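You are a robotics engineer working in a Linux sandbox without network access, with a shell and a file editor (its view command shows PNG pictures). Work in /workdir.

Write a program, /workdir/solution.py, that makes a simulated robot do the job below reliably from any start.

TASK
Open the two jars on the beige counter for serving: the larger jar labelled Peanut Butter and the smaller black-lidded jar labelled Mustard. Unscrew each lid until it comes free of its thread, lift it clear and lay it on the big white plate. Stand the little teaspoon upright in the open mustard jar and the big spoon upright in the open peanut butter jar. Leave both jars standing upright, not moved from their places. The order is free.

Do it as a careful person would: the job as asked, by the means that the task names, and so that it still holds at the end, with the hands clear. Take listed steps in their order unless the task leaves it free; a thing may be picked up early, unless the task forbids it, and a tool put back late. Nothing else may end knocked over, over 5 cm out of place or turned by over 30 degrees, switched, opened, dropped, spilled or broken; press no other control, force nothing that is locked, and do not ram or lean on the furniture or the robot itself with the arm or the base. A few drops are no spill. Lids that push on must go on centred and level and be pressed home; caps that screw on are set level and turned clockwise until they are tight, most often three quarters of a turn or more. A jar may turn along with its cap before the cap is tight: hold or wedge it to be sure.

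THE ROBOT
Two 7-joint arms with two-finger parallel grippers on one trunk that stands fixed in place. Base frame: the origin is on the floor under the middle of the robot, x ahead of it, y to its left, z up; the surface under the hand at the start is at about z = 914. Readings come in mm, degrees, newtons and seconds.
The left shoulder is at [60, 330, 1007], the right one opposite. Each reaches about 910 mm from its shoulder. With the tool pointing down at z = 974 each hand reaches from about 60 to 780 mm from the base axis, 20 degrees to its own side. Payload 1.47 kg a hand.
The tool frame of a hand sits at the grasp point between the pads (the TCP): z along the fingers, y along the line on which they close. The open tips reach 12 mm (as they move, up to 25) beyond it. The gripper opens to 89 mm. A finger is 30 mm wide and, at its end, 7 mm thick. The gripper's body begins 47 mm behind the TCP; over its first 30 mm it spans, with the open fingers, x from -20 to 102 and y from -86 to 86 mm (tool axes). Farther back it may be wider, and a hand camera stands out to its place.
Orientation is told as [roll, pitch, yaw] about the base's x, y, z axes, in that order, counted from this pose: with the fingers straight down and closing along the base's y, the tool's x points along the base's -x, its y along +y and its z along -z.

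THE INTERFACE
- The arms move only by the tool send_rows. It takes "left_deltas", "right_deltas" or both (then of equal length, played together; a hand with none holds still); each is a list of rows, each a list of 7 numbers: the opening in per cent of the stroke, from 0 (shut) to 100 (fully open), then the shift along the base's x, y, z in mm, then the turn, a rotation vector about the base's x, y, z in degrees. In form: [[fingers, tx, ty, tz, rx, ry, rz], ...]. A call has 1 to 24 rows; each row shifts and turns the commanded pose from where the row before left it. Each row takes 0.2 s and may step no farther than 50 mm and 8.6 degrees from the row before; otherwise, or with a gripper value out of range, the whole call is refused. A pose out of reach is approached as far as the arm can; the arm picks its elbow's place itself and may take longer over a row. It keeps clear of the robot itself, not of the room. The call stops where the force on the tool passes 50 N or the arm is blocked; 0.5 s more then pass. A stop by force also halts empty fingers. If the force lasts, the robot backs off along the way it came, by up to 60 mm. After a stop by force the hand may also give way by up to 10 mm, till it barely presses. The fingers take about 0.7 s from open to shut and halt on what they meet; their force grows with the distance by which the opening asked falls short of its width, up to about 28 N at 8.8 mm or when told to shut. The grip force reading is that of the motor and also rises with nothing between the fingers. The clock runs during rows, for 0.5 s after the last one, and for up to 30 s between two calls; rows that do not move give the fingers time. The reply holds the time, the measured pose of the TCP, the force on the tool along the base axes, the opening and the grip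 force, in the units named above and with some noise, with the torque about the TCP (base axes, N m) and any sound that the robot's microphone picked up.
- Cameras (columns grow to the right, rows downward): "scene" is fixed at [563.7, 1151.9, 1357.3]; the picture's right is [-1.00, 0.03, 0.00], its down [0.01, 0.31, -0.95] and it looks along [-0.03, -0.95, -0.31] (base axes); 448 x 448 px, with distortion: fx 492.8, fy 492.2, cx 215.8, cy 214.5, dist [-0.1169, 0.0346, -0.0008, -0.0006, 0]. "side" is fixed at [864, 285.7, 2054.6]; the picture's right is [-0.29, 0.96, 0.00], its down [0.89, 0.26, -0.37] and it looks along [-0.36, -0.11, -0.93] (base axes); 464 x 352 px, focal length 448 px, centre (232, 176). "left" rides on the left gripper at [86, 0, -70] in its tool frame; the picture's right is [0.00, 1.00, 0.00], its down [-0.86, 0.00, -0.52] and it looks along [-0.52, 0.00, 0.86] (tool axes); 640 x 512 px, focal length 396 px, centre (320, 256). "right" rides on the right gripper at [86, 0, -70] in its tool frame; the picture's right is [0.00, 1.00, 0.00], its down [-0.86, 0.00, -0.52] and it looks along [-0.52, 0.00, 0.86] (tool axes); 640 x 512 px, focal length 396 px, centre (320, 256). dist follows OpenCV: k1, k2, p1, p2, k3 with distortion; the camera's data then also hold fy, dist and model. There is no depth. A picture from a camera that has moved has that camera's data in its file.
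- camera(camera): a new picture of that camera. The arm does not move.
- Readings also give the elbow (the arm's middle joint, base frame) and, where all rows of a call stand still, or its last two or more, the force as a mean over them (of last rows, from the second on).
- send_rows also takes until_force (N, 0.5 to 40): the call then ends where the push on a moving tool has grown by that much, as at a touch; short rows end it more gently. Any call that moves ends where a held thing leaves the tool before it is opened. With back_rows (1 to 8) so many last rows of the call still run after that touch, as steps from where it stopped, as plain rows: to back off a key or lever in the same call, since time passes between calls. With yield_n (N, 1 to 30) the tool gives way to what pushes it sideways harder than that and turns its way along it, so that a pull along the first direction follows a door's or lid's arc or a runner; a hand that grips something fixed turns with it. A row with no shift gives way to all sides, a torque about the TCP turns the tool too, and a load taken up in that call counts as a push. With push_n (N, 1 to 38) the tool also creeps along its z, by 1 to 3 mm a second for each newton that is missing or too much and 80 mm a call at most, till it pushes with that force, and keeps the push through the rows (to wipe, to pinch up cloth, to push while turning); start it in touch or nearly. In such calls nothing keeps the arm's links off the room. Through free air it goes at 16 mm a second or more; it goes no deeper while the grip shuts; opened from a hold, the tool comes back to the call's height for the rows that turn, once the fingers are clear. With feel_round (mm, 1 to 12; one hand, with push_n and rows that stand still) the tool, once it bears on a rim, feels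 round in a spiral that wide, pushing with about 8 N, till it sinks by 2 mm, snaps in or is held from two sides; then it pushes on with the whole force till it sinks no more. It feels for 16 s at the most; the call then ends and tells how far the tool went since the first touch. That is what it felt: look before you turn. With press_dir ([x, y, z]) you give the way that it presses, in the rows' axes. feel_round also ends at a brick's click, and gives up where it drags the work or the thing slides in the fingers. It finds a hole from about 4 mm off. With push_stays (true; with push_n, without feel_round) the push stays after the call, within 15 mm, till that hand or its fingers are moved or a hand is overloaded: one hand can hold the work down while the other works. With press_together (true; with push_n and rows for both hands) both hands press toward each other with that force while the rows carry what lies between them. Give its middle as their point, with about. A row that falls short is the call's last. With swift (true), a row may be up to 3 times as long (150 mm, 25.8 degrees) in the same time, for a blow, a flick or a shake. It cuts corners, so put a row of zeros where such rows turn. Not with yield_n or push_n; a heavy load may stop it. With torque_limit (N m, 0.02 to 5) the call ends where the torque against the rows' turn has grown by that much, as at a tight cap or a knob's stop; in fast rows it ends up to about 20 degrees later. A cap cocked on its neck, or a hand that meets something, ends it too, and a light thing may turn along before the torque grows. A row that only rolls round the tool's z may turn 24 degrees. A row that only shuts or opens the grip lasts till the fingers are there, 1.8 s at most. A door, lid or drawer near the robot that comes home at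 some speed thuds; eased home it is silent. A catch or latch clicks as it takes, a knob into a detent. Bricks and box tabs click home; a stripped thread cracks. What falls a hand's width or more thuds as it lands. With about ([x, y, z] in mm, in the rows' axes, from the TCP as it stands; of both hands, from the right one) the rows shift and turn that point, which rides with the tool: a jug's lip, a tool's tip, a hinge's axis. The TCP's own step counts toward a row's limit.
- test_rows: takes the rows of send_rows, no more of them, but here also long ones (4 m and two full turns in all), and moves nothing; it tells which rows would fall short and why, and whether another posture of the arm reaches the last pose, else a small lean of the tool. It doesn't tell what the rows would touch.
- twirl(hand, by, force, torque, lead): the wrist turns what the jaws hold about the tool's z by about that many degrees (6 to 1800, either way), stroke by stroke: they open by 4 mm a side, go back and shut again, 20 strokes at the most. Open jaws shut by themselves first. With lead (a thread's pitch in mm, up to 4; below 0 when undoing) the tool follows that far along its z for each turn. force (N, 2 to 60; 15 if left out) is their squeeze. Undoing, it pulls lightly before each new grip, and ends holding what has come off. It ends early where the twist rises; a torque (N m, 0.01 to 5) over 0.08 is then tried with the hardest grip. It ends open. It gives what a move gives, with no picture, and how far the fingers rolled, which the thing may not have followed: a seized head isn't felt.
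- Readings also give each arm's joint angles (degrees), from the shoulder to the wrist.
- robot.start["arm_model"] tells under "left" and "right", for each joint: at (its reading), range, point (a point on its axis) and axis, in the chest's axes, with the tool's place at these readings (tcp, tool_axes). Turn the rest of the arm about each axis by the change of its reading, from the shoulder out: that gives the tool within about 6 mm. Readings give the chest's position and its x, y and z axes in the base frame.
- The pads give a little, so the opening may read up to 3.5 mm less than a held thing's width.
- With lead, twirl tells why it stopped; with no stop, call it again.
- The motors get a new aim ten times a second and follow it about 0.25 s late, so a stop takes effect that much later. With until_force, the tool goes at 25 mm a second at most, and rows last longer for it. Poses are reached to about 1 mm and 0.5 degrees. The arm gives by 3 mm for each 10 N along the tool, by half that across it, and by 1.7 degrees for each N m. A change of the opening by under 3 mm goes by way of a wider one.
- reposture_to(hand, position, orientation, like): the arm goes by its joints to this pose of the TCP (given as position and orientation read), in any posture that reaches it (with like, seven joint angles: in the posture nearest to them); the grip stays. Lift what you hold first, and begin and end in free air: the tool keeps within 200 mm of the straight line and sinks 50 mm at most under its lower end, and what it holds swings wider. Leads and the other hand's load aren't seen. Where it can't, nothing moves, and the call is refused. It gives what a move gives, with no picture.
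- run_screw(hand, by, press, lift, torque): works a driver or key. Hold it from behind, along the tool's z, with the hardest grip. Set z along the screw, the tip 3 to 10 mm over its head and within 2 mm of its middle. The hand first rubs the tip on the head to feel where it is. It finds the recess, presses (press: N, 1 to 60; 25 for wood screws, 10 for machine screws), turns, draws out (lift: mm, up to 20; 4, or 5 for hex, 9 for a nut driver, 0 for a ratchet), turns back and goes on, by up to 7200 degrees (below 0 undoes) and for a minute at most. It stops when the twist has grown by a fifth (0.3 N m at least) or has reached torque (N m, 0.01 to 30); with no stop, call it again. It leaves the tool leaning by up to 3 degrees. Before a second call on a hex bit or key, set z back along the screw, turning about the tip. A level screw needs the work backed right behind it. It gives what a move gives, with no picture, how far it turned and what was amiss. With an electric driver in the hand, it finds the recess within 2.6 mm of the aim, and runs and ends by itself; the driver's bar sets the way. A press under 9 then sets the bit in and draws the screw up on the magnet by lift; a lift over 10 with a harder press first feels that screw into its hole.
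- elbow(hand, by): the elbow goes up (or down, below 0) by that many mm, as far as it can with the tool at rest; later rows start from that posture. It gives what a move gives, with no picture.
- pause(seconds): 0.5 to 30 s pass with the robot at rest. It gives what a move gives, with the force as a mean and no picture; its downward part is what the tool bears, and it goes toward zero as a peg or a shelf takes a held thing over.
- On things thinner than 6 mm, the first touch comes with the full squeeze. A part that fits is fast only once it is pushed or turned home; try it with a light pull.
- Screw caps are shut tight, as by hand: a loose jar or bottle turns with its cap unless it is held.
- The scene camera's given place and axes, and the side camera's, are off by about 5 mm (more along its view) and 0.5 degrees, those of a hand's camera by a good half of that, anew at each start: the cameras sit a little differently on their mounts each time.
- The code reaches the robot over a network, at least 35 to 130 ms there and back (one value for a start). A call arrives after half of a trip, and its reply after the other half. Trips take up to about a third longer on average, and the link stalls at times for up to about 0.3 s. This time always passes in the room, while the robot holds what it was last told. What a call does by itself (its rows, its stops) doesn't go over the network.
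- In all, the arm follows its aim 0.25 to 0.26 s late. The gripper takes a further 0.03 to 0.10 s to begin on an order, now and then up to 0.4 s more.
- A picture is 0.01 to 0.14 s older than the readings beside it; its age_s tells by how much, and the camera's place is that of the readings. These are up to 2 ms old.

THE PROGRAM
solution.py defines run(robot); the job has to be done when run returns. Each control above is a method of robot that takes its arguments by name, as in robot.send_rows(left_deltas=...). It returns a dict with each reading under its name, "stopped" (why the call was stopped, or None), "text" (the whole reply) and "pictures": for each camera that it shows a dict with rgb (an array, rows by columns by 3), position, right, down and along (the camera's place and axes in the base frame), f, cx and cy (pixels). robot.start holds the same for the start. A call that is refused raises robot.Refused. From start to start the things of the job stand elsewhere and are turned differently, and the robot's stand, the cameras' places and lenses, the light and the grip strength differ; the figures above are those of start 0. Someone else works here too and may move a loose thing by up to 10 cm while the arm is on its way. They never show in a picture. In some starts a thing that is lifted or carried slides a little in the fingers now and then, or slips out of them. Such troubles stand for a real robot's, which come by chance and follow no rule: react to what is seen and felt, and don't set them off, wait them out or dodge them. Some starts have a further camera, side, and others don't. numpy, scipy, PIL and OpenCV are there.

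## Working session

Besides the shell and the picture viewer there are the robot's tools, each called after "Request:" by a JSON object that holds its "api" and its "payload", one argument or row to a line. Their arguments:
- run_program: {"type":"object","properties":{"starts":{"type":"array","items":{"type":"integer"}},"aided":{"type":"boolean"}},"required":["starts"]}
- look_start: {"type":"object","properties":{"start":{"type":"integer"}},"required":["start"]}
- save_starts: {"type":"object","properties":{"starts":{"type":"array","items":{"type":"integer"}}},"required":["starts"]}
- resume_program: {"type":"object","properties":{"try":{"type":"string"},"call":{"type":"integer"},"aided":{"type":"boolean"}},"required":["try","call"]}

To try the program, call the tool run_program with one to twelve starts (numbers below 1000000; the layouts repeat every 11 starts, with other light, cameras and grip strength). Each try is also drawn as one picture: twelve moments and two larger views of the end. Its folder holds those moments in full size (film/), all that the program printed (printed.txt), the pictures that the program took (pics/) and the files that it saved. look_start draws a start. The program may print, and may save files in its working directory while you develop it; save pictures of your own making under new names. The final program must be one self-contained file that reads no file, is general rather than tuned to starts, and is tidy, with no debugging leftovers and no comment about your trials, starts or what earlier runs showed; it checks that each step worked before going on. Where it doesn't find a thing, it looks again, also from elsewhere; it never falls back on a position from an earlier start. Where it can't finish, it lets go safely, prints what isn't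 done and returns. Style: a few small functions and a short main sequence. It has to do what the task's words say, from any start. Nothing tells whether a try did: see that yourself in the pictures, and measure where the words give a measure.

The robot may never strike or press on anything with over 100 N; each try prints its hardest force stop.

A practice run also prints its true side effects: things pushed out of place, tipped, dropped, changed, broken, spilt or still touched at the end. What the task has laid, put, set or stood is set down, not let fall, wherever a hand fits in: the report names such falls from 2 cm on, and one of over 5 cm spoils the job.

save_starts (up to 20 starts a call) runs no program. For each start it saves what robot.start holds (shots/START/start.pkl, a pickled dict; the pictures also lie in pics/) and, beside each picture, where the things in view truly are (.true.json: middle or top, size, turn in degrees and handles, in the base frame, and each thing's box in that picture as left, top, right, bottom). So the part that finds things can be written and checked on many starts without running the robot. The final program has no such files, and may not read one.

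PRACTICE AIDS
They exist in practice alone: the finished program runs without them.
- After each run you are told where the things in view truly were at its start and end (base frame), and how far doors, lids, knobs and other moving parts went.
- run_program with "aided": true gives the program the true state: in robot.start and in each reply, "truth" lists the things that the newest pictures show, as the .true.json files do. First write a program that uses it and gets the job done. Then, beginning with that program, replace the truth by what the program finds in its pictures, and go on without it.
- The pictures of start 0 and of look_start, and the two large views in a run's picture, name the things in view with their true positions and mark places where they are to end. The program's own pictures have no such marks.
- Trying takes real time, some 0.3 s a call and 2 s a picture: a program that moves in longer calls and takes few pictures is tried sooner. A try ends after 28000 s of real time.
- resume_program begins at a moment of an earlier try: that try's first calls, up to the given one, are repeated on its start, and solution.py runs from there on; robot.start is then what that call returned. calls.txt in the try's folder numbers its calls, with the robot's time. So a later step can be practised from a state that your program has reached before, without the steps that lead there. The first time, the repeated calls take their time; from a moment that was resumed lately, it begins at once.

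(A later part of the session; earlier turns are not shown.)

```bash
cd /workdir; ls; ls src bak dev; wc -l src/* solution.py; cat dev/build.sh; diff -ru bak/src_047 src
```

```text
__pycache__
bak
dev
pics
runs
shots
solution.py
src
src_v1
start0
bak:
solution_040.py
solution_047.py
src_040
src_047
src_before_wiring

dev:
a.png
aided.py
b.png
body.py
build.sh
e1.py
e10.py
e2.py
e3.py
e4.py
e5.py
e6.py
e7.py
e8.py
e9.py
exp.py
fake.py
fake2.py
jarwatch.py
kin.py
lay.py
lib0.py
load.py
logpics.py
logs.py
m0.png
m1.png
m2.png
m3.png
mont.py
ov.py
ov2.py
ov3.py
ov4.py
p1.py
p10.py
p11.py
p12.py
p13.py
p14.py
p15.py
p16.py
p17.py
p18.py
p19.py
p2.py
p20.py
p21.py
p22.py
p23.py
p24.py
p25.py
p26.py
p27.py
p28.py
p29.py
p3.py
p4.py
p5.py
p6.py
p7.py
p8.py
p9.py
plantest.py
pv.py
raw.py
sheet.py
showlog.py
spoonviews.pkl
spoonwatch.py
st0.py
t1.py
t2.py
trace.py

src:
a_head.py
b_arm.py
c_plan.py
d_see.py
e_scene.py
f_skills.py
g_main.py
   132 src/a_head.py
   217 src/b_arm.py
   228 src/c_plan.py
   318 src/d_see.py
   122 src/e_scene.py
   426 src/f_skills.py
    68 src/g_main.py
  1478 solution.py
  2989 total
#!/bin/bash
# build.sh UPTO_LETTER [extra files...]  -> solution.py
u=$1; shift
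out=/workdir/solution.py; : > $out
for f in /workdir/src/*.py; do b=$(basename $f); [[ ! "${b:0:1}" > "$u" ]] && cat $f >> $out; done
for f in "$@"; do cat $f >> $out; done
python -m py_compile $out
diff -ru bak/src_047/b_arm.py src/b_arm.py
--- bak/src_047/b_arm.py	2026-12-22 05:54:24.359373655 +0000
+++ src/b_arm.py	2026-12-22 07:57:02.738196154 +0000
@@ -107,11 +107,15 @@
 
 
 class Hold(NamedTuple):
-    """A thing in a hand: the tool's pose in its frame, its width there and the opening to ask."""
+    """A thing in a hand: the tool's pose in its frame, its width there and the opening to ask.
+
+    Of a spoon that is held by its handle, overhang is how far the end of that stands out.
+    """
     thing: object
     grip: np.ndarray
     width: float
     opening: float = 0.0
+    overhang: float = 0.0
 
 
 class Arm:
diff -ru bak/src_047/d_see.py src/d_see.py
--- bak/src_047/d_see.py	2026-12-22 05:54:24.360932709 +0000
+++ src/d_see.py	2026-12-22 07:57:02.737875624 +0000
@@ -79,7 +79,7 @@
 class Picture:
     """What a hand's camera sees: edges, tints and how deep the view is free of the robot."""
 
-    def __init__(self, arm):
+    def __init__(self, arm, masked=True):
         arm.rest()
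         shot = arm.robot.camera(camera=arm.side)["pictures"][arm.side]
         lens = np.array([(shot["f"], 0, shot["cx"]), (0, shot["f"], shot["cy"]), (0, 0, 1)])
@@ -92,8 +92,9 @@
         if arm.gap > OPEN - 1 and arm.camera_fit[1] < 0.4:
             arm.camera_fit = max(arm.camera_fit, self.fit_to_fingers(arm), key=lambda fit: fit[1])
         self.position += arm.pose[:3, :3] @ arm.camera_fit[0]
-        self.mask_out(arm)
-        self.mask_out(arm.other)
+        if masked:
+            self.mask_out(arm)
+            self.mask_out(arm.other)
 
     def fit_to_fingers(self, arm):
         """How far the camera sits off its nominal place on the hand, and the score of that."""
@@ -267,12 +268,30 @@
 
 
 def find_near(picture, thing, place):
-    """The exact place of a thing that should be at about this one, or None if it is not there."""
+    """The exact place of a thing that should be at about this one, or None if it is not there.
+
+    Right at the expected place a fainter likeness will do, as in glare or the hand's shadow.
+    """
     headings = range(-20, 21, 4) if isinstance(thing, Spoon) else [0]
     around = grid(range(-24, 25, 3), range(-24, 25, 3), [0], headings)
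     found, score = fit([picture], thing, around + place)
     least = next(least for kind, least in KINDS if thing in kind)
-    return found if score > least and found.distance(place) < 22 else None
+    off = found.distance(place)
+    return found if off < 22 and score > least * (0.6 if off < 6 else 1) else None
+
+
+def overhang(arm, hold):
+    """How far the round end of a gripped handle seems to stand out from the TCP."""
+    def score(swell, blur):
+        arc = np.array([direction(angle) for angle in range(0, 91, 15)])
+        arc = arc * (hold.width / 2 + swell) - (hold.width / 2, 0, 0)
+        lines = pieces(arc[:-1], arc[1:], 1)[:, None] + ends[:, None]
+        return picture.alignment(apply(arm.pose, lines), blur).mean(1)
+
+    picture = Picture(arm, masked=False)
+    ends = grid(hold.overhang + np.arange(-16, 7, 0.25), np.arange(-3, 3.1, 0.5),
+                [tip_reach(hold.width) - 3])
+    return ends[np.argmax(score(0, 1.5) - 1.5 * score(2, 2.5).clip(0)), 0]
 
 
 def handles(jar, place):
@@ -289,9 +308,11 @@
 def is_standing(pictures, jar, place):
     """Whether a handle rises from a jar: clearly in a lone picture, else the same one in two."""
     def scores(picture, lines):
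+        columns, rows, _ = picture.project(lines[0])
+        long = np.hypot(np.ptp(columns, 1), np.ptp(rows, 1)) > 50
         quarters = np.nan_to_num(picture.alignment(lines, 2)).reshape(-1, 4, 3).mean(2)
-        return quarters.clip(0.01).prod(1) ** 0.25
+        return long * quarters.clip(0.01).prod(1) ** 0.25
 
     chunks = np.array_split(handles(jar, place), 4, axis=1)
     views = [np.concatenate([scores(picture, lines) for lines in chunks]) for picture in pictures]
-    return np.sort(views, 0)[-2:].min(0).max() > (0.125 if len(pictures) > 1 else 0.25)
+    return np.sort(views, 0)[-2:].min(0).max() > (0.125 if len(pictures) > 1 else 0.22)
diff -ru bak/src_047/f_skills.py src/f_skills.py
--- bak/src_047/f_skills.py	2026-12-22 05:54:24.360847725 +0000
+++ src/f_skills.py	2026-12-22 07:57:02.739366861 +0000
@@ -23,9 +23,9 @@
             for place in places if scene.room_for(thing, place) > 30 and not scene.exposure(place)}
 
 
-def feel_to(arm, *poses, beyond=0, slack=4):
+def feel_to(arm, *poses, beyond=0, slack=4, speed=20):
     """Go gently through poses, and down beyond the last till the tool touches near it."""
-    arm.follow([*poses[:-1], shift(z=-beyond) @ poses[-1]], speed=20, until_force=3)
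+    arm.follow([*poses[:-1], shift(z=-beyond) @ poses[-1]], speed=speed, until_force=3)
     if np.linalg.norm(arm.pose[:3, 3] - poses[-1][:3, 3]) > slack:
         raise Trouble(f"the {arm.side} hand met something on its way")
 
@@ -64,7 +64,7 @@
     except Trouble:
         let_go(arm, above)
         raise
-    arm.hold = hold
+    arm.hold = hold._replace(overhang=overhang(arm, hold)) if hold.overhang else hold
     del scene.places[thing]
     scene.laid.discard(thing)
     arm.glide(above, speed=70)
@@ -250,7 +250,7 @@
     """Light pinch of a spoon's handle that leaves enough of it free to reach the jar's floor."""
     middle = jar.spoon.length / 2 - (jar.height - JAR_FLOOR) - 8 - 15
     grip = shift(middle, 0, tip_reach(18)) @ aim(180, 90)
-    return Hold(jar.spoon, grip, jar.spoon.width, jar.spoon.opening)
+    return Hold(jar.spoon, grip, jar.spoon.width, jar.spoon.opening, jar.spoon.length / 2 + middle)
 
 
 def neck_hold(spoon, side, pitch, roll):
@@ -367,6 +367,12 @@
         shift_spoon(scene, jar, arms)
 
 
+def check_seat(arm):
+    """See that a spoon has not slid or tipped in the fingers since it was taken."""
+    if overhang(arm, arm.hold) < arm.hold.overhang - 3 or not arm.feels(arm.hold):
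+        raise Trouble(f"the {arm.hold.thing.name} has slid in the fingers")
+
+
 def stand_spoon(scene, jar, arm):
     """Stand the held spoon, bowl down, on the floor of its jar."""
     plan = best(plans_to_jar(scene, jar, arm), f"reach the {jar.name}")
@@ -375,8 +381,10 @@
     try:
         arm.glide(way_in[0])
         arm.settle(way_in[0])
+        check_seat(arm)
         feel_to(arm, *way_in[1:])
-        feel_to(arm, floor, beyond=10, slack=20)
+        check_seat(arm)
+        feel_to(arm, floor, beyond=10, slack=20, speed=7)
     except Trouble:
         nearest = np.argmin([math.dist(pose[:3, 3], arm.pose[:3, 3]) for pose in way_in])
         arm.follow(way_in[max(nearest - 1, 0)::-1], speed=40)
@@ -410,7 +418,7 @@
         take_spoon(scene, jar)
     elif not arm:
         look_into(scene, jar)
-    elif np.allclose(arm.hold.grip, handle_hold(jar).grip):
+    elif arm.hold.overhang:
         stand_spoon(scene, jar, arm)
     else:
         set_aside(scene, arm)
```

```bash
cd /workdir; cat src/a_head.py src/b_arm.py
```

```text
"""Open the two jars, lay their lids on the plate and stand a spoon in each jar.

One hand holds a jar from the side while the other unscrews its lid from above. Things are
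found with the hand cameras, and every motion is planned on a ball model of the arms.
Lengths are in mm and angles in degrees; a pose is a 4 x 4 matrix in the base frame.
"""
import itertools
import math
import warnings
from collections import Counter
from contextlib import suppress
from copy import copy
from dataclasses import dataclass, replace
from functools import partial
from typing import NamedTuple

import cv2
import numpy as np
from scipy.sparse.csgraph import dijkstra
from scipy.spatial import ConvexHull
from scipy.spatial.distance import cdist
from scipy.spatial.transform import Rotation

COUNTER = 914.0
OPEN = 89.0
WELL_RADIUS, WELL_FLOOR, JAR_FLOOR = 79, 6, 4


@dataclass(frozen=True)
class Round:
    name: str
    radius: float
    height: float

    def balls(self):
        return np.array([(0, 0, self.height / 2, self.radius)])


@dataclass(frozen=True)
class Spoon:
    """A spoon with the width of its handle and the opening at which that is held."""
    name: str
    length: float
    width: float
    opening: float

    def balls(self):
        return np.array([(-82, 0, 2, 12), (-50, 0, 4, 12), (-17, 0, 8, 12), (17, 0, 12, 12),
                         (52, 0, 8, 16), (78, 0, 8, 16)]) * self.length / 189


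@dataclass(frozen=True)
class Jar(Round):
    lid: Round
    lid_seat: float
    spoon: Spoon


MUSTARD = Jar("mustard jar", 30, 86, Round("black lid", 25.5, 13), 76,
              Spoon("teaspoon", 140, 8.6, 6.4))
PEANUT = Jar("peanut butter jar", 39, 110, Round("orange lid", 36.8, 20), 93,
             Spoon("big spoon", 189, 11, 0))
JARS = (MUSTARD, PEANUT)
PLATE, SHAKER = Round("plate", 134, 25), Round("shaker", 24, 90)


class Place(NamedTuple):
    """Where the underside of a thing is, above the counter; a spoon heads toward its bowl."""
    x: float
    y: float
    height: float = 0.0
    heading: float = 0.0

    @property
    def frame(self):
        return shift(self.x, self.y, COUNTER + self.height) @ turn("z", self.heading)

    def distance(self, other):
        return math.dist(self[:2], other[:2])

    def moved(self, way, azimuth, spin=0):
        x, y, _ = way * direction(azimuth)
        return Place(self.x + x, self.y + y, self.height, self.heading + spin)


class Trouble(Exception):
    """A step did not work out."""


# ---------------------------------------------------------------- geometry

def direction(azimuth):
    return np.array([math.cos(math.radians(azimuth)), math.sin(math.radians(azimuth)), 0.0])


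def shift(x=0.0, y=0.0, z=0.0):
    pose = np.eye(4)
    pose[:3, 3] = x, y, z
    return pose


def turn(axis, angle):
    pose = np.eye(4)
    pose[:3, :3] = Rotation.from_euler(axis, angle, degrees=True).as_matrix()
    return pose


def aim(azimuth, pitch):
    """Tool turned so that the fingers point to azimuth, pitch below level, camera on top."""
    return turn("zyz", (180, pitch + 90, azimuth))


def apply(pose, points):
    return points @ np.swapaxes(pose[..., :3, :3], -1, -2) + pose[..., None, :3, 3]


def move_balls(pose, balls):
    return np.column_stack([apply(pose, balls[:, :3]), balls[:, 3]])


def step_between(start, end):
    """Shift and rotation vector, in base axes, that lead from one pose to another."""
    spin = end[..., :3, :3] @ np.swapaxes(start[..., :3, :3], -1, -2)
    return np.concatenate([end[..., :3, 3] - start[..., :3, 3],
                           Rotation.from_matrix(spin).as_rotvec(degrees=True)], -1)


def tip_reach(gap):
    """How far the finger tips stand beyond the TCP at an opening."""
    return math.sqrt(55 ** 2 - (gap / 2 - 9) ** 2) - 30


# ---------------------------------------------------------------- the arms

# Capsules (link, end, end, radius) of the right arm stretched upward, from its shoulder.
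CAPSULES = [
    (0, (0, 0, -120), (0, 0, 0), 56), (0, (0, 0, 0), (0, 80, 0), 52),
    (1, (0, 85, 0), (0, 75, 90), 46), (1, (0, 75, 90), (0, 0, 160), 48),
    (2, (0, 0, 190), (0, 0, 250), 48), (2, (52, 10, 293), (52, -65, 293), 48),
    (3, (52, -70, 293), (-25, -60, 360), 44), (3, (-25, -40, 365), (-25, 0, 400), 46),
    (4, (-25, 0, 420), (-25, 0, 495), 44), (4, (-25, -20, 500), (-25, -65, 570), 32),
    (4, (-25, -65, 600), (-25, -65, 640), 34), (5, (-25, -50, 635), (-25, 20, 635), 42),
    (5, (-50, 0, 645), (-101, 0, 630), 42), (5, (-101, 0, 660), (-101, 0, 690), 42)]
# Balls (x, y, z, radius) of the hand in the tool frame: body, box at its back, camera.
HAND = [(4, y, -68, 24) for y in (-28, 0, 28)] + [
    (2, -22, -95, 33), (2, 22, -95, 33), (0, -12, -128, 39), (0, 12, -128, 39),
    (0, -10, -162, 42), (0, 10, -162, 42), (92, 0, -78, 22), (60, 0, -104, 14)] + [
    (-42, y, z, 17) for y in (-9, 9) for z in (-85, -104)]
FINGER_BALLS = 8
FOLDED = 130
TOOL_DOWN = np.diag([-1.0, 1.0, -1.0])


def hand_balls(gap):
    """The hand's balls at an opening; those of the fingers come last."""
    tip, half = tip_reach(gap), gap / 2
    links = [(0, side * (half + y), tip - z, 13)
             for side in (-1, 1) for y, z in ((13, 42), (24, 58), (31, 74))]
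    fingers = [(x, side * (half + 6), tip - z, 9)
               for side in (-1, 1) for x in (-7, 7) for z in (8, 25)]
    return np.array(HAND + links + fingers, float)


class Kinematics:
    """Joint model of one arm, for many postures at a time."""

    def __init__(self, start, side):
        model, chest = start["arm_model"][side], np.array(start["chest position"])
        self.zero, self.limits = np.array(model["at"]), np.array(model["range"])
        self.points, self.axes = np.array(model["point"]) + chest, np.array(model["axis"])
        self.axes /= np.linalg.norm(self.axes, axis=1, keepdims=True)
        self.tool = shift(*(chest + model["tcp"]))
        self.tool[:3, :3] = Rotation.from_matrix(np.transpose(model["tool_axes"])).as_matrix()
        self.shoulder = self.points[0]
        self.mirror = 1 if side == "right" else -1
        balls = [(link, *point, radius) for link, a, b, radius in CAPSULES
                 for point in np.linspace(a, b, 2 + int(math.dist(a, b) / 45))]
        balls = np.array(balls)
        self.ball_links, self.ball_radii = balls[:, 0].astype(int), balls[:, 4]
        upright = balls[:, None, 1:4] * (1, self.mirror, 1) + self.shoulder
        self.ball_centres = apply(np.linalg.inv(self.links(np.zeros((1, 7)))[0, self.ball_links]),
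                                  upright)

    def links(self, joints):
        """Displacement of each link, (N, 7, 4, 4), for postures (N, 7)."""
        cross = np.cross(np.eye(3), self.axes[:, None])
        angle = np.radians(joints - self.zero)[..., None, None]
        frames = np.tile(np.eye(4), (len(joints), 7, 1, 1))
        frames[..., :3, :3] += np.sin(angle) * cross + (1 - np.cos(angle)) * (cross @ cross)
        frames[..., :3, 3] = self.points - (frames[..., :3, :3] @ self.points[..., None])[..., 0]
        for link in range(1, 7):
            frames[:, link] = frames[:, link - 1] @ frames[:, link]
        return frames

    def poses(self, joints):
        return self.links(joints)[:, 6] @ self.tool

    def solve(self, joints, targets, rounds):
        """Go from these postures to the target poses by least joint motion, as the arm does."""
        weights = np.repeat([1 / 1000, math.pi / 180], 3)
        for _ in range(rounds):
            frames = self.links(joints)
            tool = frames[:, 6] @ self.tool
            axes = (frames[..., :3, :3] @ self.axes[..., None])[..., 0]
            levers = tool[:, None, :3, 3] - apply(frames, self.points[:, None])[:, :, 0]
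            jacobian = np.concatenate([np.cross(axes, levers) / 1000, axes], 2)
            normal = np.swapaxes(jacobian, 1, 2) @ jacobian + 1e-4 * np.eye(6)
            miss = step_between(tool, targets) * weights
            change = np.degrees(jacobian @ np.linalg.solve(normal, miss[..., None]))[..., 0]
            change /= np.maximum(1, np.abs(change).max(1, keepdims=True) / 25)
            joints = np.clip(joints + change, *self.limits.T)
        miss = np.abs(step_between(self.poses(joints), targets)).max(1)
        return joints, miss < 0.5

    def seeds(self, targets, rng):
        """Random elbow-up postures that face the targets."""
        joints = rng.uniform((-25, 0, -45, 50, -150, -30, -150), (25, 55, 45, 130, 150, 150, 150),
                             (len(targets), 7))
        way = targets[:, :2, 3] - self.shoulder[:2]
        joints[:, 0] += self.mirror * np.degrees(np.arctan2(way[:, 1], way[:, 0]))
        return joints

    def balls(self, joints, gap, load=()):
        """Centres (N, M, 3) and radii (M) of the balls of the links, a load and the hand."""
        frames = self.links(joints)
        riding = np.vstack([np.reshape(load, (-1, 4)), hand_balls(gap)])
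        centres = np.concatenate([apply(frames[:, self.ball_links], self.ball_centres)[:, :, 0],
                                  apply(frames[:, 6] @ self.tool, riding[:, :3])], 1)
        return centres, np.concatenate([self.ball_radii, riding[:, 3]])

    def strain(self, joints):
        """Cost of postures that lie near a joint limit, at full stretch, folded or twisted."""
        spare = np.minimum(joints - self.limits[:, 0], self.limits[:, 1] - joints).min(-1)
        return (np.maximum(0, 14 - spare) ** 2 / 3 + np.maximum(0, 48 - joints[..., 3]) ** 2 / 14
                + np.maximum(0, joints[..., 3] - FOLDED + 5) / 2
                + np.maximum(0, 25 - np.abs(joints[..., 5])) / 2
                + np.maximum(0, np.abs(joints[..., 2]) - 25) / 8
                + np.maximum(0, np.abs(joints[..., 4]) - 110) / 12)


class Hold(NamedTuple):
    """A thing in a hand: the tool's pose in its frame, its width there and the opening to ask.

    Of a spoon that is held by its handle, overhang is how far the end of that stands out.
    """
    thing: object
    grip: np.ndarray
    width: float
    opening: float = 0.0
    overhang: float = 0.0


class Arm:
    """One arm of the robot: its readings, its commanded pose and its simple motions."""

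    def __init__(self, robot, side, readings):
        self.robot, self.side, self.readings = robot, side, readings
        self.model = Kinematics(robot.start, side)
        self.commanded, self.opening = self.pose, min(self.gap, OPEN)
        self.hold = self.other = None
        self.camera_fit = np.zeros(3), 0.0

    def reading(self, name):
        return np.array(self.readings[f"{self.side}_{name}"], float)

    @property
    def pose(self):
        pose = shift(*self.reading("position"))
        pose[:3, :3] = turn("xyz", self.reading("orientation"))[:3, :3] @ TOOL_DOWN
        return pose

    @property
    def joints(self):
        return self.reading("joint angles")

    @property
    def gap(self):
        return float(self.reading("finger_gap"))

    @property
    def load(self):
        """Balls around the held thing, in the tool frame."""
        if self.hold is None:
            return ()
        return move_balls(np.linalg.inv(self.hold.grip), self.hold.thing.balls())

    def feels(self, hold):
        """Whether the fingers press on something as wide as the thing of a hold."""
        return abs(self.gap - hold.width) < 4 and self.reading("finger_force") > 2.5

    def send(self, rows, **options):
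        """Play rows; return why they were stopped, or None."""
        self.readings.update(self.robot.send_rows(**{f"{self.side}_deltas": rows}, **options))
        if self.readings["stopped"]:
            self.commanded = self.pose
        return self.readings["stopped"]

    def follow(self, poses, speed=100, spin=35, **options):
        """Pass through the poses on straight lines, at speed mm and spin degrees a second."""
        rows = []
        for pose in poses:
            step = step_between(self.commanded, pose)
            seconds = max(np.linalg.norm(step[:3]) / speed, np.linalg.norm(step[3:]) / spin)
            count = max(1, math.ceil(seconds / 0.2))
            rows += [[100 * self.opening / OPEN, *(step / count).tolist()]] * count
            self.commanded = pose
        for first in range(0, len(rows), 24):
            stopped = self.send(rows[first:first + 24], **options)
            if stopped:
                return stopped
        return None

    def glide(self, *poses, **options):
        """Like follow, where nothing ought to be in the way."""
        stopped = self.follow(poses, **options)
        if stopped or np.linalg.norm(self.pose[:3, 3] - poses[-1][:3, 3]) > 8:
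            raise Trouble(f"the {self.side} hand did not get through: {stopped}")

    def settle(self, pose):
        """Take out what the tool is still off a pose that it was sent to."""
        self.rest()
        miss = pose[:3, 3] - self.pose[:3, 3]
        if np.linalg.norm(miss) > 0.8:
            self.follow([shift(*miss) @ self.commanded])

    def rest(self):
        """Stand still for a moment; return the mean force on the tool."""
        self.readings.update(self.robot.pause(seconds=0.5))
        return self.reading("mean force")

    def grip(self, opening):
        self.opening = min(opening, OPEN)
        self.send([[100 * self.opening / OPEN, 0, 0, 0, 0, 0, 0]])

    def swing(self, joints):
        """Go by the joints to a posture."""
        pose = self.model.poses(joints[None])[0]
        with warnings.catch_warnings(action="ignore"):
            angles = Rotation.from_matrix(pose[:3, :3] @ TOOL_DOWN).as_euler("xyz", degrees=True)
        self.readings.update(self.robot.reposture_to(
            hand=self.side, position=pose[:3, 3].tolist(), orientation=angles.tolist(),
            like=joints.tolist()))
        self.commanded = self.pose if self.readings["stopped"] else pose
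        if self.readings["stopped"]:
            raise Trouble(f"the {self.side} arm was stopped: {self.readings['stopped']}")
        if np.abs(self.joints - joints).max() > 45:
            raise Trouble(f"the {self.side} arm took another posture than was planned")
```

```bash
cd /workdir; cat src/c_plan.py src/d_see.py
```

```text
# ---------------------------------------------------------------- planning

TRUNK = (-100.0, 0.0, 45.0, 2000.0)
PARKED = np.array([-35.0, -25.0, 0.0, 75.0, 0.0, 100.0, -40.0])
ENOUGH_ROOM = 25.0
WRIST, WRIST_REACH = 247, 715
JOINT_WEIGHTS = (4, 4, 3, 3, 1, 1, 0.3)
CARRY_HEIGHT = 152
LOW_SPACE = ((480, -520, COUNTER), (900, 520, COUNTER + CARRY_HEIGHT))
HIGH_SPACE = ((420, -600, COUNTER), (900, 600, COUNTER + 260))
ALL_SPACE = ((-2000, -2000, 0), (2000, 2000, 2000))
RNG = np.random.default_rng(0)


@dataclass
class Plan:
    """A series of tool poses with the postures in which an arm goes through them."""
    arm: Arm
    choice: object
    poses: np.ndarray
    joints: np.ndarray
    merit: float
    partner: "Plan" = None


def merit(room, enough=ENOUGH_ROOM):
    return np.minimum(room - enough, 0) - 3 * np.maximum(0, 10 - room)


def distance_between(first, second):
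    """Least distance of each of N ball sets from each of K others; fingers may near fingers."""
    (centres, radii), (others, other_radii) = first, second
    result = np.empty((len(centres), len(others)))
    for index, other in enumerate(others):
        gaps = cdist(centres.reshape(-1, 3), other).reshape(len(centres), len(radii), -1)
        gaps -= radii[:, None] + other_radii
        gaps[:, -FINGER_BALLS:, -FINGER_BALLS:] = np.inf
        result[:, index] = gaps.min((1, 2))
    return result


def room_around(arm, joints, posts, gap, travelling=False):
    """Clearance of postures from the counter, the arm itself and posts (x, y, radius, top)."""
    centres, radii = arm.model.balls(joints, gap, arm.load if travelling else ())
    links = np.pad(arm.model.ball_links, (0, len(radii) - len(arm.model.ball_links)),
                   constant_values=6)
    posts = np.vstack([posts, TRUNK])
    moving, sizes = centres[:, links > 0], radii[links > 0]
    aside = cdist(moving[..., :2].reshape(-1, 2), posts[:, :2]).reshape(len(joints), -1, len(posts))
    aside, above = aside - posts[:, 2], moving[..., 2:] - COUNTER - posts[:, 3]
    outside = np.hypot(np.maximum(aside, 0), np.maximum(above, 0))
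    room = (outside.min(2) - sizes).min(1)
    floor = moving[..., 2] - COUNTER - sizes
    room = np.minimum(room, floor[:, :None if travelling else -FINGER_BALLS].min(1) + 4)
    far, near = links >= 5, links <= 1
    own = np.linalg.norm(centres[:, far, None] - centres[:, None, near], axis=3)
    return np.minimum(room, (own - radii[far, None] - radii[near]).min((1, 2)) - 15)


def room_to_other(arm, joints, gap, parked=False):
    """Clearance of postures from the other arm as it stands, or as it would if parked."""
    posture = PARKED if parked else arm.other.joints
    other = arm.other.model.balls(posture[None], arm.other.gap, arm.other.load)
    return distance_between(arm.model.balls(joints, gap, arm.load), other)[:, 0]


def plans_for(arm, scripts, posts, gap, tries=6):
    """All ways, best first, in which an arm can go through one of the scripts.

    A script is (choice, cost, poses); the arm travels to the first of its poses.
    """
    if not scripts:
        return []
    choices, costs, poses = zip(*scripts)
    poses = np.array(poses)
    wrists = (poses @ (0, 0, -WRIST, 1))[..., :3] - arm.model.shoulder
    which = np.repeat(np.flatnonzero(np.linalg.norm(wrists, axis=2).max(1) < WRIST_REACH), tries)
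    joints = arm.model.seeds(poses[which, -1], RNG)[:, None]
    room = np.full(len(which), np.inf)
    for index in reversed(range(poses.shape[1])):
        if not len(which):
            return []
        last = index == poses.shape[1] - 1
        found, good = arm.model.solve(joints[:, 0], poses[which, index], 22 if last else 6)
        good &= arm.model.strain(found) < 30
        if good.any():
            room[good] = np.min([room[good], room_around(arm, found[good], posts, gap),
                                 room_to_other(arm, found[good], gap, parked=True) - 12], 0)
        good &= room > 3
        joints = found[:, None] if last else np.concatenate([found[:, None], joints], 1)
        which, joints, room = which[good], joints[good], room[good]
    cost = arm.model.strain(joints).max(1) + np.abs(joints[:, 0] - arm.joints).max(1) / 80
    cost += np.abs(np.diff(joints[..., :5], axis=1)).max((1, 2), initial=0) / 15
    merits = merit(room) - cost - np.array(costs)[which]
    return [Plan(arm, choices[which[k]], poses[which[k]], joints[k], merits[k])
            for k in np.argsort(-merits)]


def best_of(plans, count, each=1):
    """The best few plans, with only so many for each choice."""
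    kept, seen = [], Counter()
    for plan in sorted(plans, key=lambda plan: -plan.merit):
        seen[plan.choice] += 1
        if seen[plan.choice] <= each:
            kept.append(plan)
    return kept[:count]


def best(plans, purpose):
    if not plans:
        raise Trouble(f"there is no way to {purpose}")
    return max(plans, key=lambda plan: plan.merit)


def paired(plans, partners, enough, cost=lambda plan, partner: 0):
    """Good plans, each with a partner's plan at whose end the other arm stays meanwhile."""
    def balls(plan):
        return plan.arm.model.balls(plan.joints, OPEN, plan.arm.load)

    pairs, top = [], -np.inf
    theirs = [balls(partner) for partner in partners]
    for plan in plans:
        own = balls(plan)
        for partner, (centres, radii) in zip(partners, theirs):
            hope = plan.merit + partner.merit - cost(plan, partner)
            if hope <= top or (room := distance_between(own, (centres[-1:], radii)).min()) < 5:
                continue
            room = min(room, distance_between((own[0][[0, -1]], own[1]), (centres, radii)).min())
            if room > enough / 3:
                pairs.append(replace(plan, partner=partner, merit=hope + merit(room, enough)))
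                top = max(top, pairs[-1].merit)
    return pairs


def carried(arm, poses):
    """Where the middle of the arm's load, or else its TCP, is at these tool poses."""
    middle = arm.load[:, :3].mean(0, keepdims=True) if arm.hold else np.zeros((1, 3))
    return apply(poses, middle)[:, 0]


def way_points(arm, ends, box):
    """Postures to choose a path from: some near its ends, and some in between."""
    near = np.repeat(ends, 40, axis=0)
    poses = arm.model.poses(near)
    poses[:, :3, 3] += (RNG.normal((0, 0, 70), 55, (len(near), 3))
                        - RNG.uniform(0, 120, (len(near), 1)) * poses[:, :3, 2])
    near = arm.model.solve(near, poses, 5)[0]
    lifted = arm.model.solve(ends, shift(z=70) @ arm.model.poses(ends), 5)[0]
    between = RNG.dirichlet((1, 1, 0.2 if arm.hold else 0.7), 200) @ np.vstack([lifted, PARKED])
    between += RNG.normal(0, (20, 15, 15, 15, 25, 25, 25), between.shape)
    joints = np.vstack([lifted, near, between, PARKED])
    poses = arm.model.poses(joints)
    poses[:, :3, 3] += np.clip(carried(arm, poses), box[0] + 15, box[1] - 15) - carried(arm, poses)
    joints = np.clip(arm.model.solve(joints, poses, 5)[0], *(arm.model.limits + (6, -6)).T)
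    return joints[joints[:, 3] < FOLDED]


def find_path(arm, goal, posts, space):
    """Postures that lead clear of everything to the goal, by a lazily checked road map.

    The load stays in the box that is spanned by the corners of space and the ends of the path.
    """
    def room(joints):
        return np.minimum(room_around(arm, joints, posts, arm.gap, travelling=True),
                          room_to_other(arm, joints, arm.gap) - 5)

    def is_clear(joints):
        needed = (spare + cdist(joints, ends, w=JOINT_WEIGHTS) / 10).min(1)
        places = carried(arm, arm.model.poses(joints))
        inside = ((places > box[0]) & (places < box[1])).all(1)
        return inside & (room(joints) >= np.minimum(needed, ENOUGH_ROOM))

    ends = np.array([arm.joints, goal])
    corners = np.vstack([space, carried(arm, arm.model.poses(ends))])
    box = corners.min(0) - 8, corners.max(0) + 8
    spare = room(ends) - 3
    nodes = way_points(arm, ends, box)
    nodes = np.vstack([ends, nodes[is_clear(nodes)]])
    lengths = cdist(nodes, nodes, w=JOINT_WEIGHTS)
    lengths += 15 + lengths ** 2 / 2000
    checked = set()
    for _ in range(500):
        distance, before = dijkstra(lengths, indices=0, return_predecessors=True)
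        if not np.isfinite(distance[1]):
            break
        route = [1]
        while route[0] != 0:
            route.insert(0, before[route[0]])
        for a, b in set(itertools.pairwise(route)) - checked:
            if not is_clear(np.linspace(nodes[a], nodes[b], int(lengths[a, b] / 4))).all():
                lengths[a, b] = lengths[b, a] = 0
                break
            checked.add((a, b))
        else:
            return nodes[route]
    return None


def swing_through(arm, start, end):
    """Go along a straight line of the joints, in pieces that the robot takes as they are."""
    way = np.linspace(start, end, 9)
    poses = arm.model.poses(way)
    places = poses[:, :3, 3]
    strays = np.linalg.norm(places - np.linspace(places[0], places[-1], 9), axis=1).max()
    if strays < 120 and places[:, 2].min() > places[[0, -1], 2].min() - 25 and end[3] < FOLDED:
        with suppress(arm.robot.Refused):
            arm.swing(end)
            return
    if np.abs(end - start).max() > 20:
        swing_through(arm, start, way[4])
        swing_through(arm, way[4], end)
    else:
        arm.glide(*poses[4::4], speed=150)


def travel(arm, goal, posts):
    """Bring an arm to a posture, a load low over the counter; return whether there was a way."""
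    if np.abs(goal - arm.joints).max() < 1:
        return True
    for space in (LOW_SPACE, LOW_SPACE, HIGH_SPACE) if arm.hold else (ALL_SPACE, ALL_SPACE):
        path = find_path(arm, goal, posts, space)
        if path is not None:
            for start, end in itertools.pairwise(path):
                swing_through(arm, start, end)
            return True
    return False


# ---------------------------------------------------------------- seeing

# Outlines of round things: each is the silhouette of some level rings (radius, height).
RINGS = {
    MUSTARD.lid: [[(25, 1), (23.7, 10)]],
    PEANUT.lid: [[(36.5, 1), (36, 18)]],
    MUSTARD: [[(19, 84)], [(28.5, 53)]],
    PEANUT: [[(30.5, 84)], [(38.5, 12), (33, 107)]],
    PLATE: [[(135, 24)], [(78, 7)]],
    SHAKER: [[(21.5, 0), (16.5, 75)]]}
# One side (along, across, height) of a lying spoon that is 189 long: half handle, half bowl.
SPOON_SIDE = np.array([(-95, 0, 2), (-92, 5.5, 1), (-68, 5.5, 1), (-45, 5, 3), (-22, 4, 8),
                       (0, 3, 12), (15, 2.5, 14), (30, 3.5, 14), (37, 11, 13), (46, 17, 12),
                       (59, 20, 12), (74, 18, 12), (87, 12.5, 12), (94, 4, 13), (94.5, 0, 13)])
# Edges of a fully open finger that stand out in the picture, in the tool frame.
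FINGER_EDGES = np.array([[(14, 47.5, 11.2), (14, 51.5, 11.2)], [(9, 44.5, 11.2), (-12, 44.5, 11.2)],
                         [(-15.2, 44.5, 7), (-15.2, 44.5, -19)], [(14, 52.2, 9), (14, 52.2, -5)]])
# Things that look alike, in the order in which they are sought, with the least score that counts.
KINDS = (((PLATE,), 0.07), ((MUSTARD.lid, PEANUT.lid), 0.3), (JARS, 0.17),
         ((MUSTARD.spoon, PEANUT.spoon), 0.28), ((SHAKER,), 0.28))
COUNTER_GRID = range(250, 1050, 4), range(-850, 850, 4)


def grid(*axes):
    return np.stack(np.meshgrid(*axes, indexing="ij"), -1).reshape(-1, len(axes)).astype(float)


def pieces(starts, ends, count):
    """Lines and their mirror images in y, cut into short ones: (start or end, line, xyz)."""
    points = np.linspace(starts, ends, count + 1, axis=1)[:, :, None] * [(1, 1, 1), (1, -1, 1)]
    return np.stack([points[:, :-1], points[:, 1:]]).reshape(2, -1, 3)


def top_rated(score, candidates, count):
    chunks = np.array_split(candidates, 1 + len(candidates) // 2000)
    return candidates[np.argsort(-np.concatenate([score(chunk) for chunk in chunks]))[:count]]


def refine(score, candidates, free, step):
    """The best of the candidates with its score, its free entries improved in shrinking steps."""
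    moves = grid(*[range(-2, 3) if is_free else [0] for is_free in free])
    while step > 0.2:
        winners = top_rated(partial(score, step=step), candidates, 6)
        step /= 2
        candidates = np.unique((winners[:, None] + moves * step).reshape(-1, len(free)), axis=0)
    return winners[0], score(winners[:1], step=2 * step)[0]


def overall(views):
    """Mean of the values (picture, candidate, point) in sight; too few of them count against it."""
    seen = np.isfinite(views).sum(0)
    means = np.nansum(views, 0) / np.maximum(seen, 1)
    return means.sum(1) / np.maximum((seen > 0).sum(1), 0.6 * seen.shape[1])


def edge_field(levels):
    """Thin ridges along the edges, as vectors with twice the angle of the gradient."""
    down, right = np.gradient(levels, axis=(0, 1))
    doubled = ((right + 1j * down) ** 2).mean(2)
    doubled /= cv2.dilate(np.abs(doubled), np.ones((5, 5))) + 0.04 ** 2
    return np.dstack([doubled.real, doubled.imag])


def tints(levels):
    """Images, from 0 to 1, of how well the colours suit the counter and the things on it."""
    usual = np.float32(np.percentile(levels, 70, axis=(0, 1)))
    red, green, blue = cv2.split(levels - usual)
    images = {"counter": np.minimum(4 * red + 3, 2 - 8 * np.abs(red - blue)),
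              MUSTARD.lid: (-red - 0.4) / 0.7,
              PEANUT.lid: np.minimum(red - blue - 0.2, 5 * (red - green))}
    lit = np.where(blue[..., None] > -0.5, levels, usual)
    ground = cv2.medianBlur(np.uint8(np.exp(lit) - 11.5), 81)
    red, _, blue = cv2.split(levels - np.log(np.float32(ground) + 12))
    steel = np.linalg.norm([1.4 * red, 5 * (blue - red), *np.gradient(7 * red)], axis=0) - 0.3
    images |= dict.fromkeys([MUSTARD.spoon, PEANUT.spoon, SHAKER], steel)
    return {thing: image.clip(0, 1) for thing, image in images.items()}


class Picture:
    """What a hand's camera sees: edges, tints and how deep the view is free of the robot."""

    def __init__(self, arm, masked=True):
        arm.rest()
        shot = arm.robot.camera(camera=arm.side)["pictures"][arm.side]
        lens = np.array([(shot["f"], 0, shot["cx"]), (0, shot["f"], shot["cy"]), (0, 0, 1)])
        self.matrix = lens @ [shot["right"], shot["down"], shot["along"]]
        self.position = np.array(shot["position"], float)
        self.focal, self.centre = shot["f"], (shot["cx"], shot["cy"])
        levels = cv2.GaussianBlur(np.log(np.float32(shot["rgb"]) + 12), (0, 0), 0.9)
        self.tints, self.fields = tints(levels), {0: edge_field(levels)}
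        self.free_depth = np.full(levels.shape[:2], np.inf, np.float32)
        if arm.gap > OPEN - 1 and arm.camera_fit[1] < 0.4:
            arm.camera_fit = max(arm.camera_fit, self.fit_to_fingers(arm), key=lambda fit: fit[1])
        self.position += arm.pose[:3, :3] @ arm.camera_fit[0]
        if masked:
            self.mask_out(arm)
            self.mask_out(arm.other)

    def fit_to_fingers(self, arm):
        """How far the camera sits off its nominal place on the hand, and the score of that."""
        def score(offsets, step):
            lines = pieces(*FINGER_EDGES.swapaxes(0, 1), 8)[:, None] - offsets[:, None]
            return overall([self.alignment(apply(arm.pose, lines), max(3 * step, 1))])

        return refine(score, grid(range(-10, 11), range(-7, 8), range(-14, 15)), (1, 1, 1), 1)

    def mask_out(self, arm):
        centres, radii = arm.model.balls(arm.joints[None], arm.gap, arm.load)
        centres = centres[0] - self.position
        rows, columns = self.free_depth.shape
        pixels = grid(range(2, rows, 4), range(2, columns, 4), [1])[:, (1, 0, 2)]
        rays = np.linalg.solve(self.matrix, pixels.T)
        tangents = (centres ** 2).sum(1, keepdims=True) - (radii[:, None] + 2) ** 2
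        hits = centres @ rays / np.linalg.norm(rays, axis=0) > np.sqrt(np.abs(tangents))
        depths = np.where(hits & (tangents > 0), centres @ self.matrix[2, :, None], np.inf).min(0)
        depths = depths.reshape(rows // 4, -1).repeat(4, 0).repeat(4, 1)
        np.minimum(self.free_depth, depths, out=self.free_depth)

    def project(self, points):
        """Columns, rows and depths of points (candidate, point, xyz)."""
        matrix = np.column_stack([self.matrix, -self.matrix @ self.position])
        columns, rows, depths = cv2.split(cv2.transform(np.float32(points), matrix))
        depths = np.maximum(depths, 1)
        return columns / depths, rows / depths, depths

    def sample(self, image, points):
        """The channels of an image where the points show in it, NaN for those out of sight."""
        *pixels, depths = self.project(points)
        in_sight = depths < cv2.remap(self.free_depth, *pixels, cv2.INTER_NEAREST)
        return np.where(in_sight, cv2.split(cv2.remap(image, *pixels, cv2.INTER_LINEAR)), np.nan)

    def edges(self, blur):
        if blur not in self.fields:
            self.fields[blur] = cv2.GaussianBlur(self.fields[0], (0, 0), blur)
        return self.fields[blur]

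    def alignment(self, lines, blur):
        """For short lines, from -1 to 1: how clearly an edge runs along each."""
        right, down, _ = np.subtract(self.project(lines[1]), self.project(lines[0]))
        cosine, sine = self.sample(self.edges(blur), lines.mean(0))
        along = cosine * (down ** 2 - right ** 2) - 2 * sine * right * down
        return along / (down ** 2 + right ** 2 + 1e-6)


def placed(points, places):
    """A thing's points (..., point, xyz) at each of its places (x, y, height, heading)."""
    x, y, height, heading = places.T[..., None]
    flat = (points[..., None, :, :2] @ (1, 1j)) * np.exp(1j * np.radians(heading)) + x + 1j * y
    return np.stack([flat.real, flat.imag, COUNTER + height + points[..., None, :, 2]], -1)


def outline(thing, places, camera, every=1, swell=0):
    """Short lines along the outline that a thing at each of the places shows to a camera."""
    if isinstance(thing, Spoon):
        outward = np.cross((0, 0, 1), np.gradient(SPOON_SIDE, axis=0))
        outward /= np.linalg.norm(outward, axis=1, keepdims=True)
        side = SPOON_SIDE * thing.length / 189 + swell * outward
        side[:, 1] = side[:, 1].clip(0)
        return placed(pieces(side[:-1], side[1:], 2)[:, ::every], places)
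    circle = np.array([[direction(azimuth + half) for azimuth in range(0, 360, 9 * every)]
                       for half in (-3, 3)])[:, None]
    toward = (camera - places[:, :3]) @ circle.mean(0)[0].T
    below = camera[2] - COUNTER - places[:, 2, None, None]
    lines = []
    for rings in map(np.array, RINGS[thing]):
        outermost = rings[np.argmax((rings[:, 0] - toward[..., None]) / (below - rings[:, 1]), 2)]
        lines.append(circle * (outermost[..., :1] + swell) + outermost[..., 1:] * (0, 0, 1))
    return np.concatenate(lines, 2) + places[:, None, :3] + (0, 0, COUNTER)


def agreement(picture, thing, places, step, every):
    """How well edges and tints agree with each line of the outlines, give or take a step."""
    columns, rows, _ = picture.project(places[:, None, :3] + (0, 0, COUNTER))
    off_centre = np.hypot(columns - picture.centre[0], rows - picture.centre[1])[:, 0]
    near = off_centre <= max(1.2 * picture.focal, off_centre.min())
    lines = partial(outline, thing, places[near], picture.position, every)
    blur = max(0.6 * step, 0.5) * picture.focal / (picture.position[2] - COUNTER)
    values = picture.alignment(lines(), max(blur, 0.8))
    if thing in picture.tints:
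        inner, outer = (picture.sample(picture.tints[thing], lines(swell).mean(0))[0]
                        for swell in (-2 - step, 3 + step))
        values = (values + inner - outer) / 2
    result = np.full((len(places), values.shape[1]), np.nan)
    result[near] = values
    return result


def likeness(pictures, thing, places, step, every=1):
    """How well the pictures agree with a thing being at each of the places."""
    views = [agreement(picture, thing, places, step, every) for picture in pictures]
    if isinstance(thing, Spoon):
        quarters = [overall(half[..., side::2])
                    for half in np.split(np.array(views), 2, axis=2) for side in (0, 1)]
        return np.clip(quarters, 0.01, 1).prod(0) ** 0.25
    return overall(views)


def fit(pictures, thing, candidates):
    """The place, near one of the candidates, that suits the pictures best, with its score."""
    free = (1, 1, 0, isinstance(thing, Spoon))
    place, _ = refine(partial(likeness, pictures, thing), candidates, free, 3)
    return Place(*place.tolist()), likeness(pictures, thing, place[None], 2)[0]


def search(pictures, thing, places):
    """Like fit, for very many places; a spoon is sought by its bowl and may head anywhere."""
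    if isinstance(thing, Spoon):
        def blob(spots):
            rings = [placed(np.array([radius * direction(azimuth) for azimuth in range(0, 360, 40)])
                            + (0, 0, 8), spots) for radius in (thing.length / 20, thing.length / 5)]
            inner, outer = (overall([each.sample(each.tints[thing], ring)[0] for each in pictures])
                            for ring in rings)
            return inner - outer

        behind = [(*direction(angle) * -thing.length / 3, angle) for angle in range(0, 360, 4)]
        places = (top_rated(blob, places, 600)[:, None] + behind).reshape(-1, 4)
    rough = partial(likeness, pictures, thing, step=4, every=5)
    return fit(pictures, thing, top_rated(rough, places, 1500))


def find_edges(pictures):
    """Lines (a, b, c) round as much of the counter as shows; on it a x + b y + c is below 0."""
    points = grid(*COUNTER_GRID, [COUNTER]).reshape(*map(len, COUNTER_GRID), 3)
    bare = np.any([each.sample(each.tints["counter"], points)[0] > 0.5 for each in pictures], 0)
    bare = cv2.erode(np.uint8(bare), np.ones((9, 9)), borderValue=0)
    patches = cv2.findContours(bare, cv2.RETR_EXTERNAL, cv2.CHAIN_APPROX_SIMPLE)[0]
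    if max(map(cv2.contourArea, patches), default=0) < 1000:
        raise Trouble("the counter is not to be seen")
    columns, rows = max(patches, key=cv2.contourArea)[:, 0].T
    return ConvexHull(points[rows, columns, :2]).equations


def margin(edges, places):
    """How far places lie from the nearest edge of the counter, below 0 beyond it."""
    return -(np.array(places)[..., :2] @ edges[:, :2].T + edges[:, 2]).max(-1)


def search_area(thing, spots, found):
    """Those spots that no found thing takes up, at the heights at which a thing may be there."""
    for other, place in found.items():
        if other != PLATE or thing in (*JARS, SHAKER):
            balls = move_balls(place.frame, other.balls())
            spots = spots[(cdist(spots[:, :2], balls[:, :2]) > balls[:, 3] + 8).all(1)]
        else:
            heights = np.interp(cdist(spots[:, :2], [place[:2]]), (WELL_RADIUS, PLATE.radius),
                                (WELL_FLOOR, PLATE.height - 5), right=0)
            spots = spots + heights * (0, 0, 1, 0)
    seated = [spots * (1, 1, 0, 0) + (0, 0, jar.lid_seat, 0) for jar in JARS if jar.lid == thing]
    return np.vstack([spots, *seated])


def find_all(pictures, edges, wanted):
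    """The places of those wanted things that show; of look-alikes the clearest is taken first."""
    spots, found = grid(*COUNTER_GRID, [0], [0]), {}
    spots = spots[margin(edges, spots) > -1]
    for kind, least in KINDS:
        while missing := [thing for thing in kind if thing in wanted and thing not in found]:
            fits = {thing: search(pictures, thing, search_area(thing, spots, found))
                    for thing in missing}
            thing = max(fits, key=lambda thing: fits[thing][1])
            place, score = fits[thing]
            if score < least:
                break
            found[thing] = place
            found |= {jar: Place(*place[:2]) for jar in JARS
                      if (thing, place.height) == (jar.lid, jar.lid_seat)}
    return found


def find_near(picture, thing, place):
    """The exact place of a thing that should be at about this one, or None if it is not there.

    Right at the expected place a fainter likeness will do, as in glare or the hand's shadow.
    """
    headings = range(-20, 21, 4) if isinstance(thing, Spoon) else [0]
    around = grid(range(-24, 25, 3), range(-24, 25, 3), [0], headings)
    found, score = fit([picture], thing, around + place)
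    least = next(least for kind, least in KINDS if thing in kind)
    off = found.distance(place)
    return found if off < 22 and score > least * (0.6 if off < 6 else 1) else None


def overhang(arm, hold):
    """How far the round end of a gripped handle seems to stand out from the TCP."""
    def score(swell, blur):
        arc = np.array([direction(angle) for angle in range(0, 91, 15)])
        arc = arc * (hold.width / 2 + swell) - (hold.width / 2, 0, 0)
        lines = pieces(arc[:-1], arc[1:], 1)[:, None] + ends[:, None]
        return picture.alignment(apply(arm.pose, lines), blur).mean(1)

    picture = Picture(arm, masked=False)
    ends = grid(hold.overhang + np.arange(-16, 7, 0.25), np.arange(-3, 3.1, 0.5),
                [tip_reach(hold.width) - 3])
    return ends[np.argmax(score(0, 1.5) - 1.5 * score(2, 2.5).clip(0)), 0]


def handles(jar, place):
    """Short lines along each way in which a spoon's handle may rise from a jar's rim."""
    feet, leans = np.hsplit(grid(*[range(-33, 34, 3)] * 2, *[np.linspace(-0.8, 0.8, 21)] * 2), 2)
    on_rim = np.abs(np.hypot(*feet.T) - jar.lid.radius + 9.5) < 6.5
    fits = on_rim & (np.hypot(*(feet - 0.6 * jar.height * leans).T) < jar.radius)
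    feet, ways = np.insert(feet[fits], 2, jar.height, 1), np.insert(leans[fits], 2, 1, 1)
    ways /= np.linalg.norm(ways, axis=1, keepdims=True)
    points = feet[:, None] + ways[:, None] * np.linspace([8], [jar.spoon.length / 3 + 4], 13)
    return apply(place.frame, np.stack([points[:, :-1], points[:, 1:]]))


def is_standing(pictures, jar, place):
    """Whether a handle rises from a jar: clearly in a lone picture, else the same one in two."""
    def scores(picture, lines):
        columns, rows, _ = picture.project(lines[0])
        long = np.hypot(np.ptp(columns, 1), np.ptp(rows, 1)) > 50
        quarters = np.nan_to_num(picture.alignment(lines, 2)).reshape(-1, 4, 3).mean(2)
        return long * quarters.clip(0.01).prod(1) ** 0.25

    chunks = np.array_split(handles(jar, place), 4, axis=1)
    views = [np.concatenate([scores(picture, lines) for lines in chunks]) for picture in pictures]
    return np.sort(views, 0)[-2:].min(0).max() > (0.125 if len(pictures) > 1 else 0.22)
```

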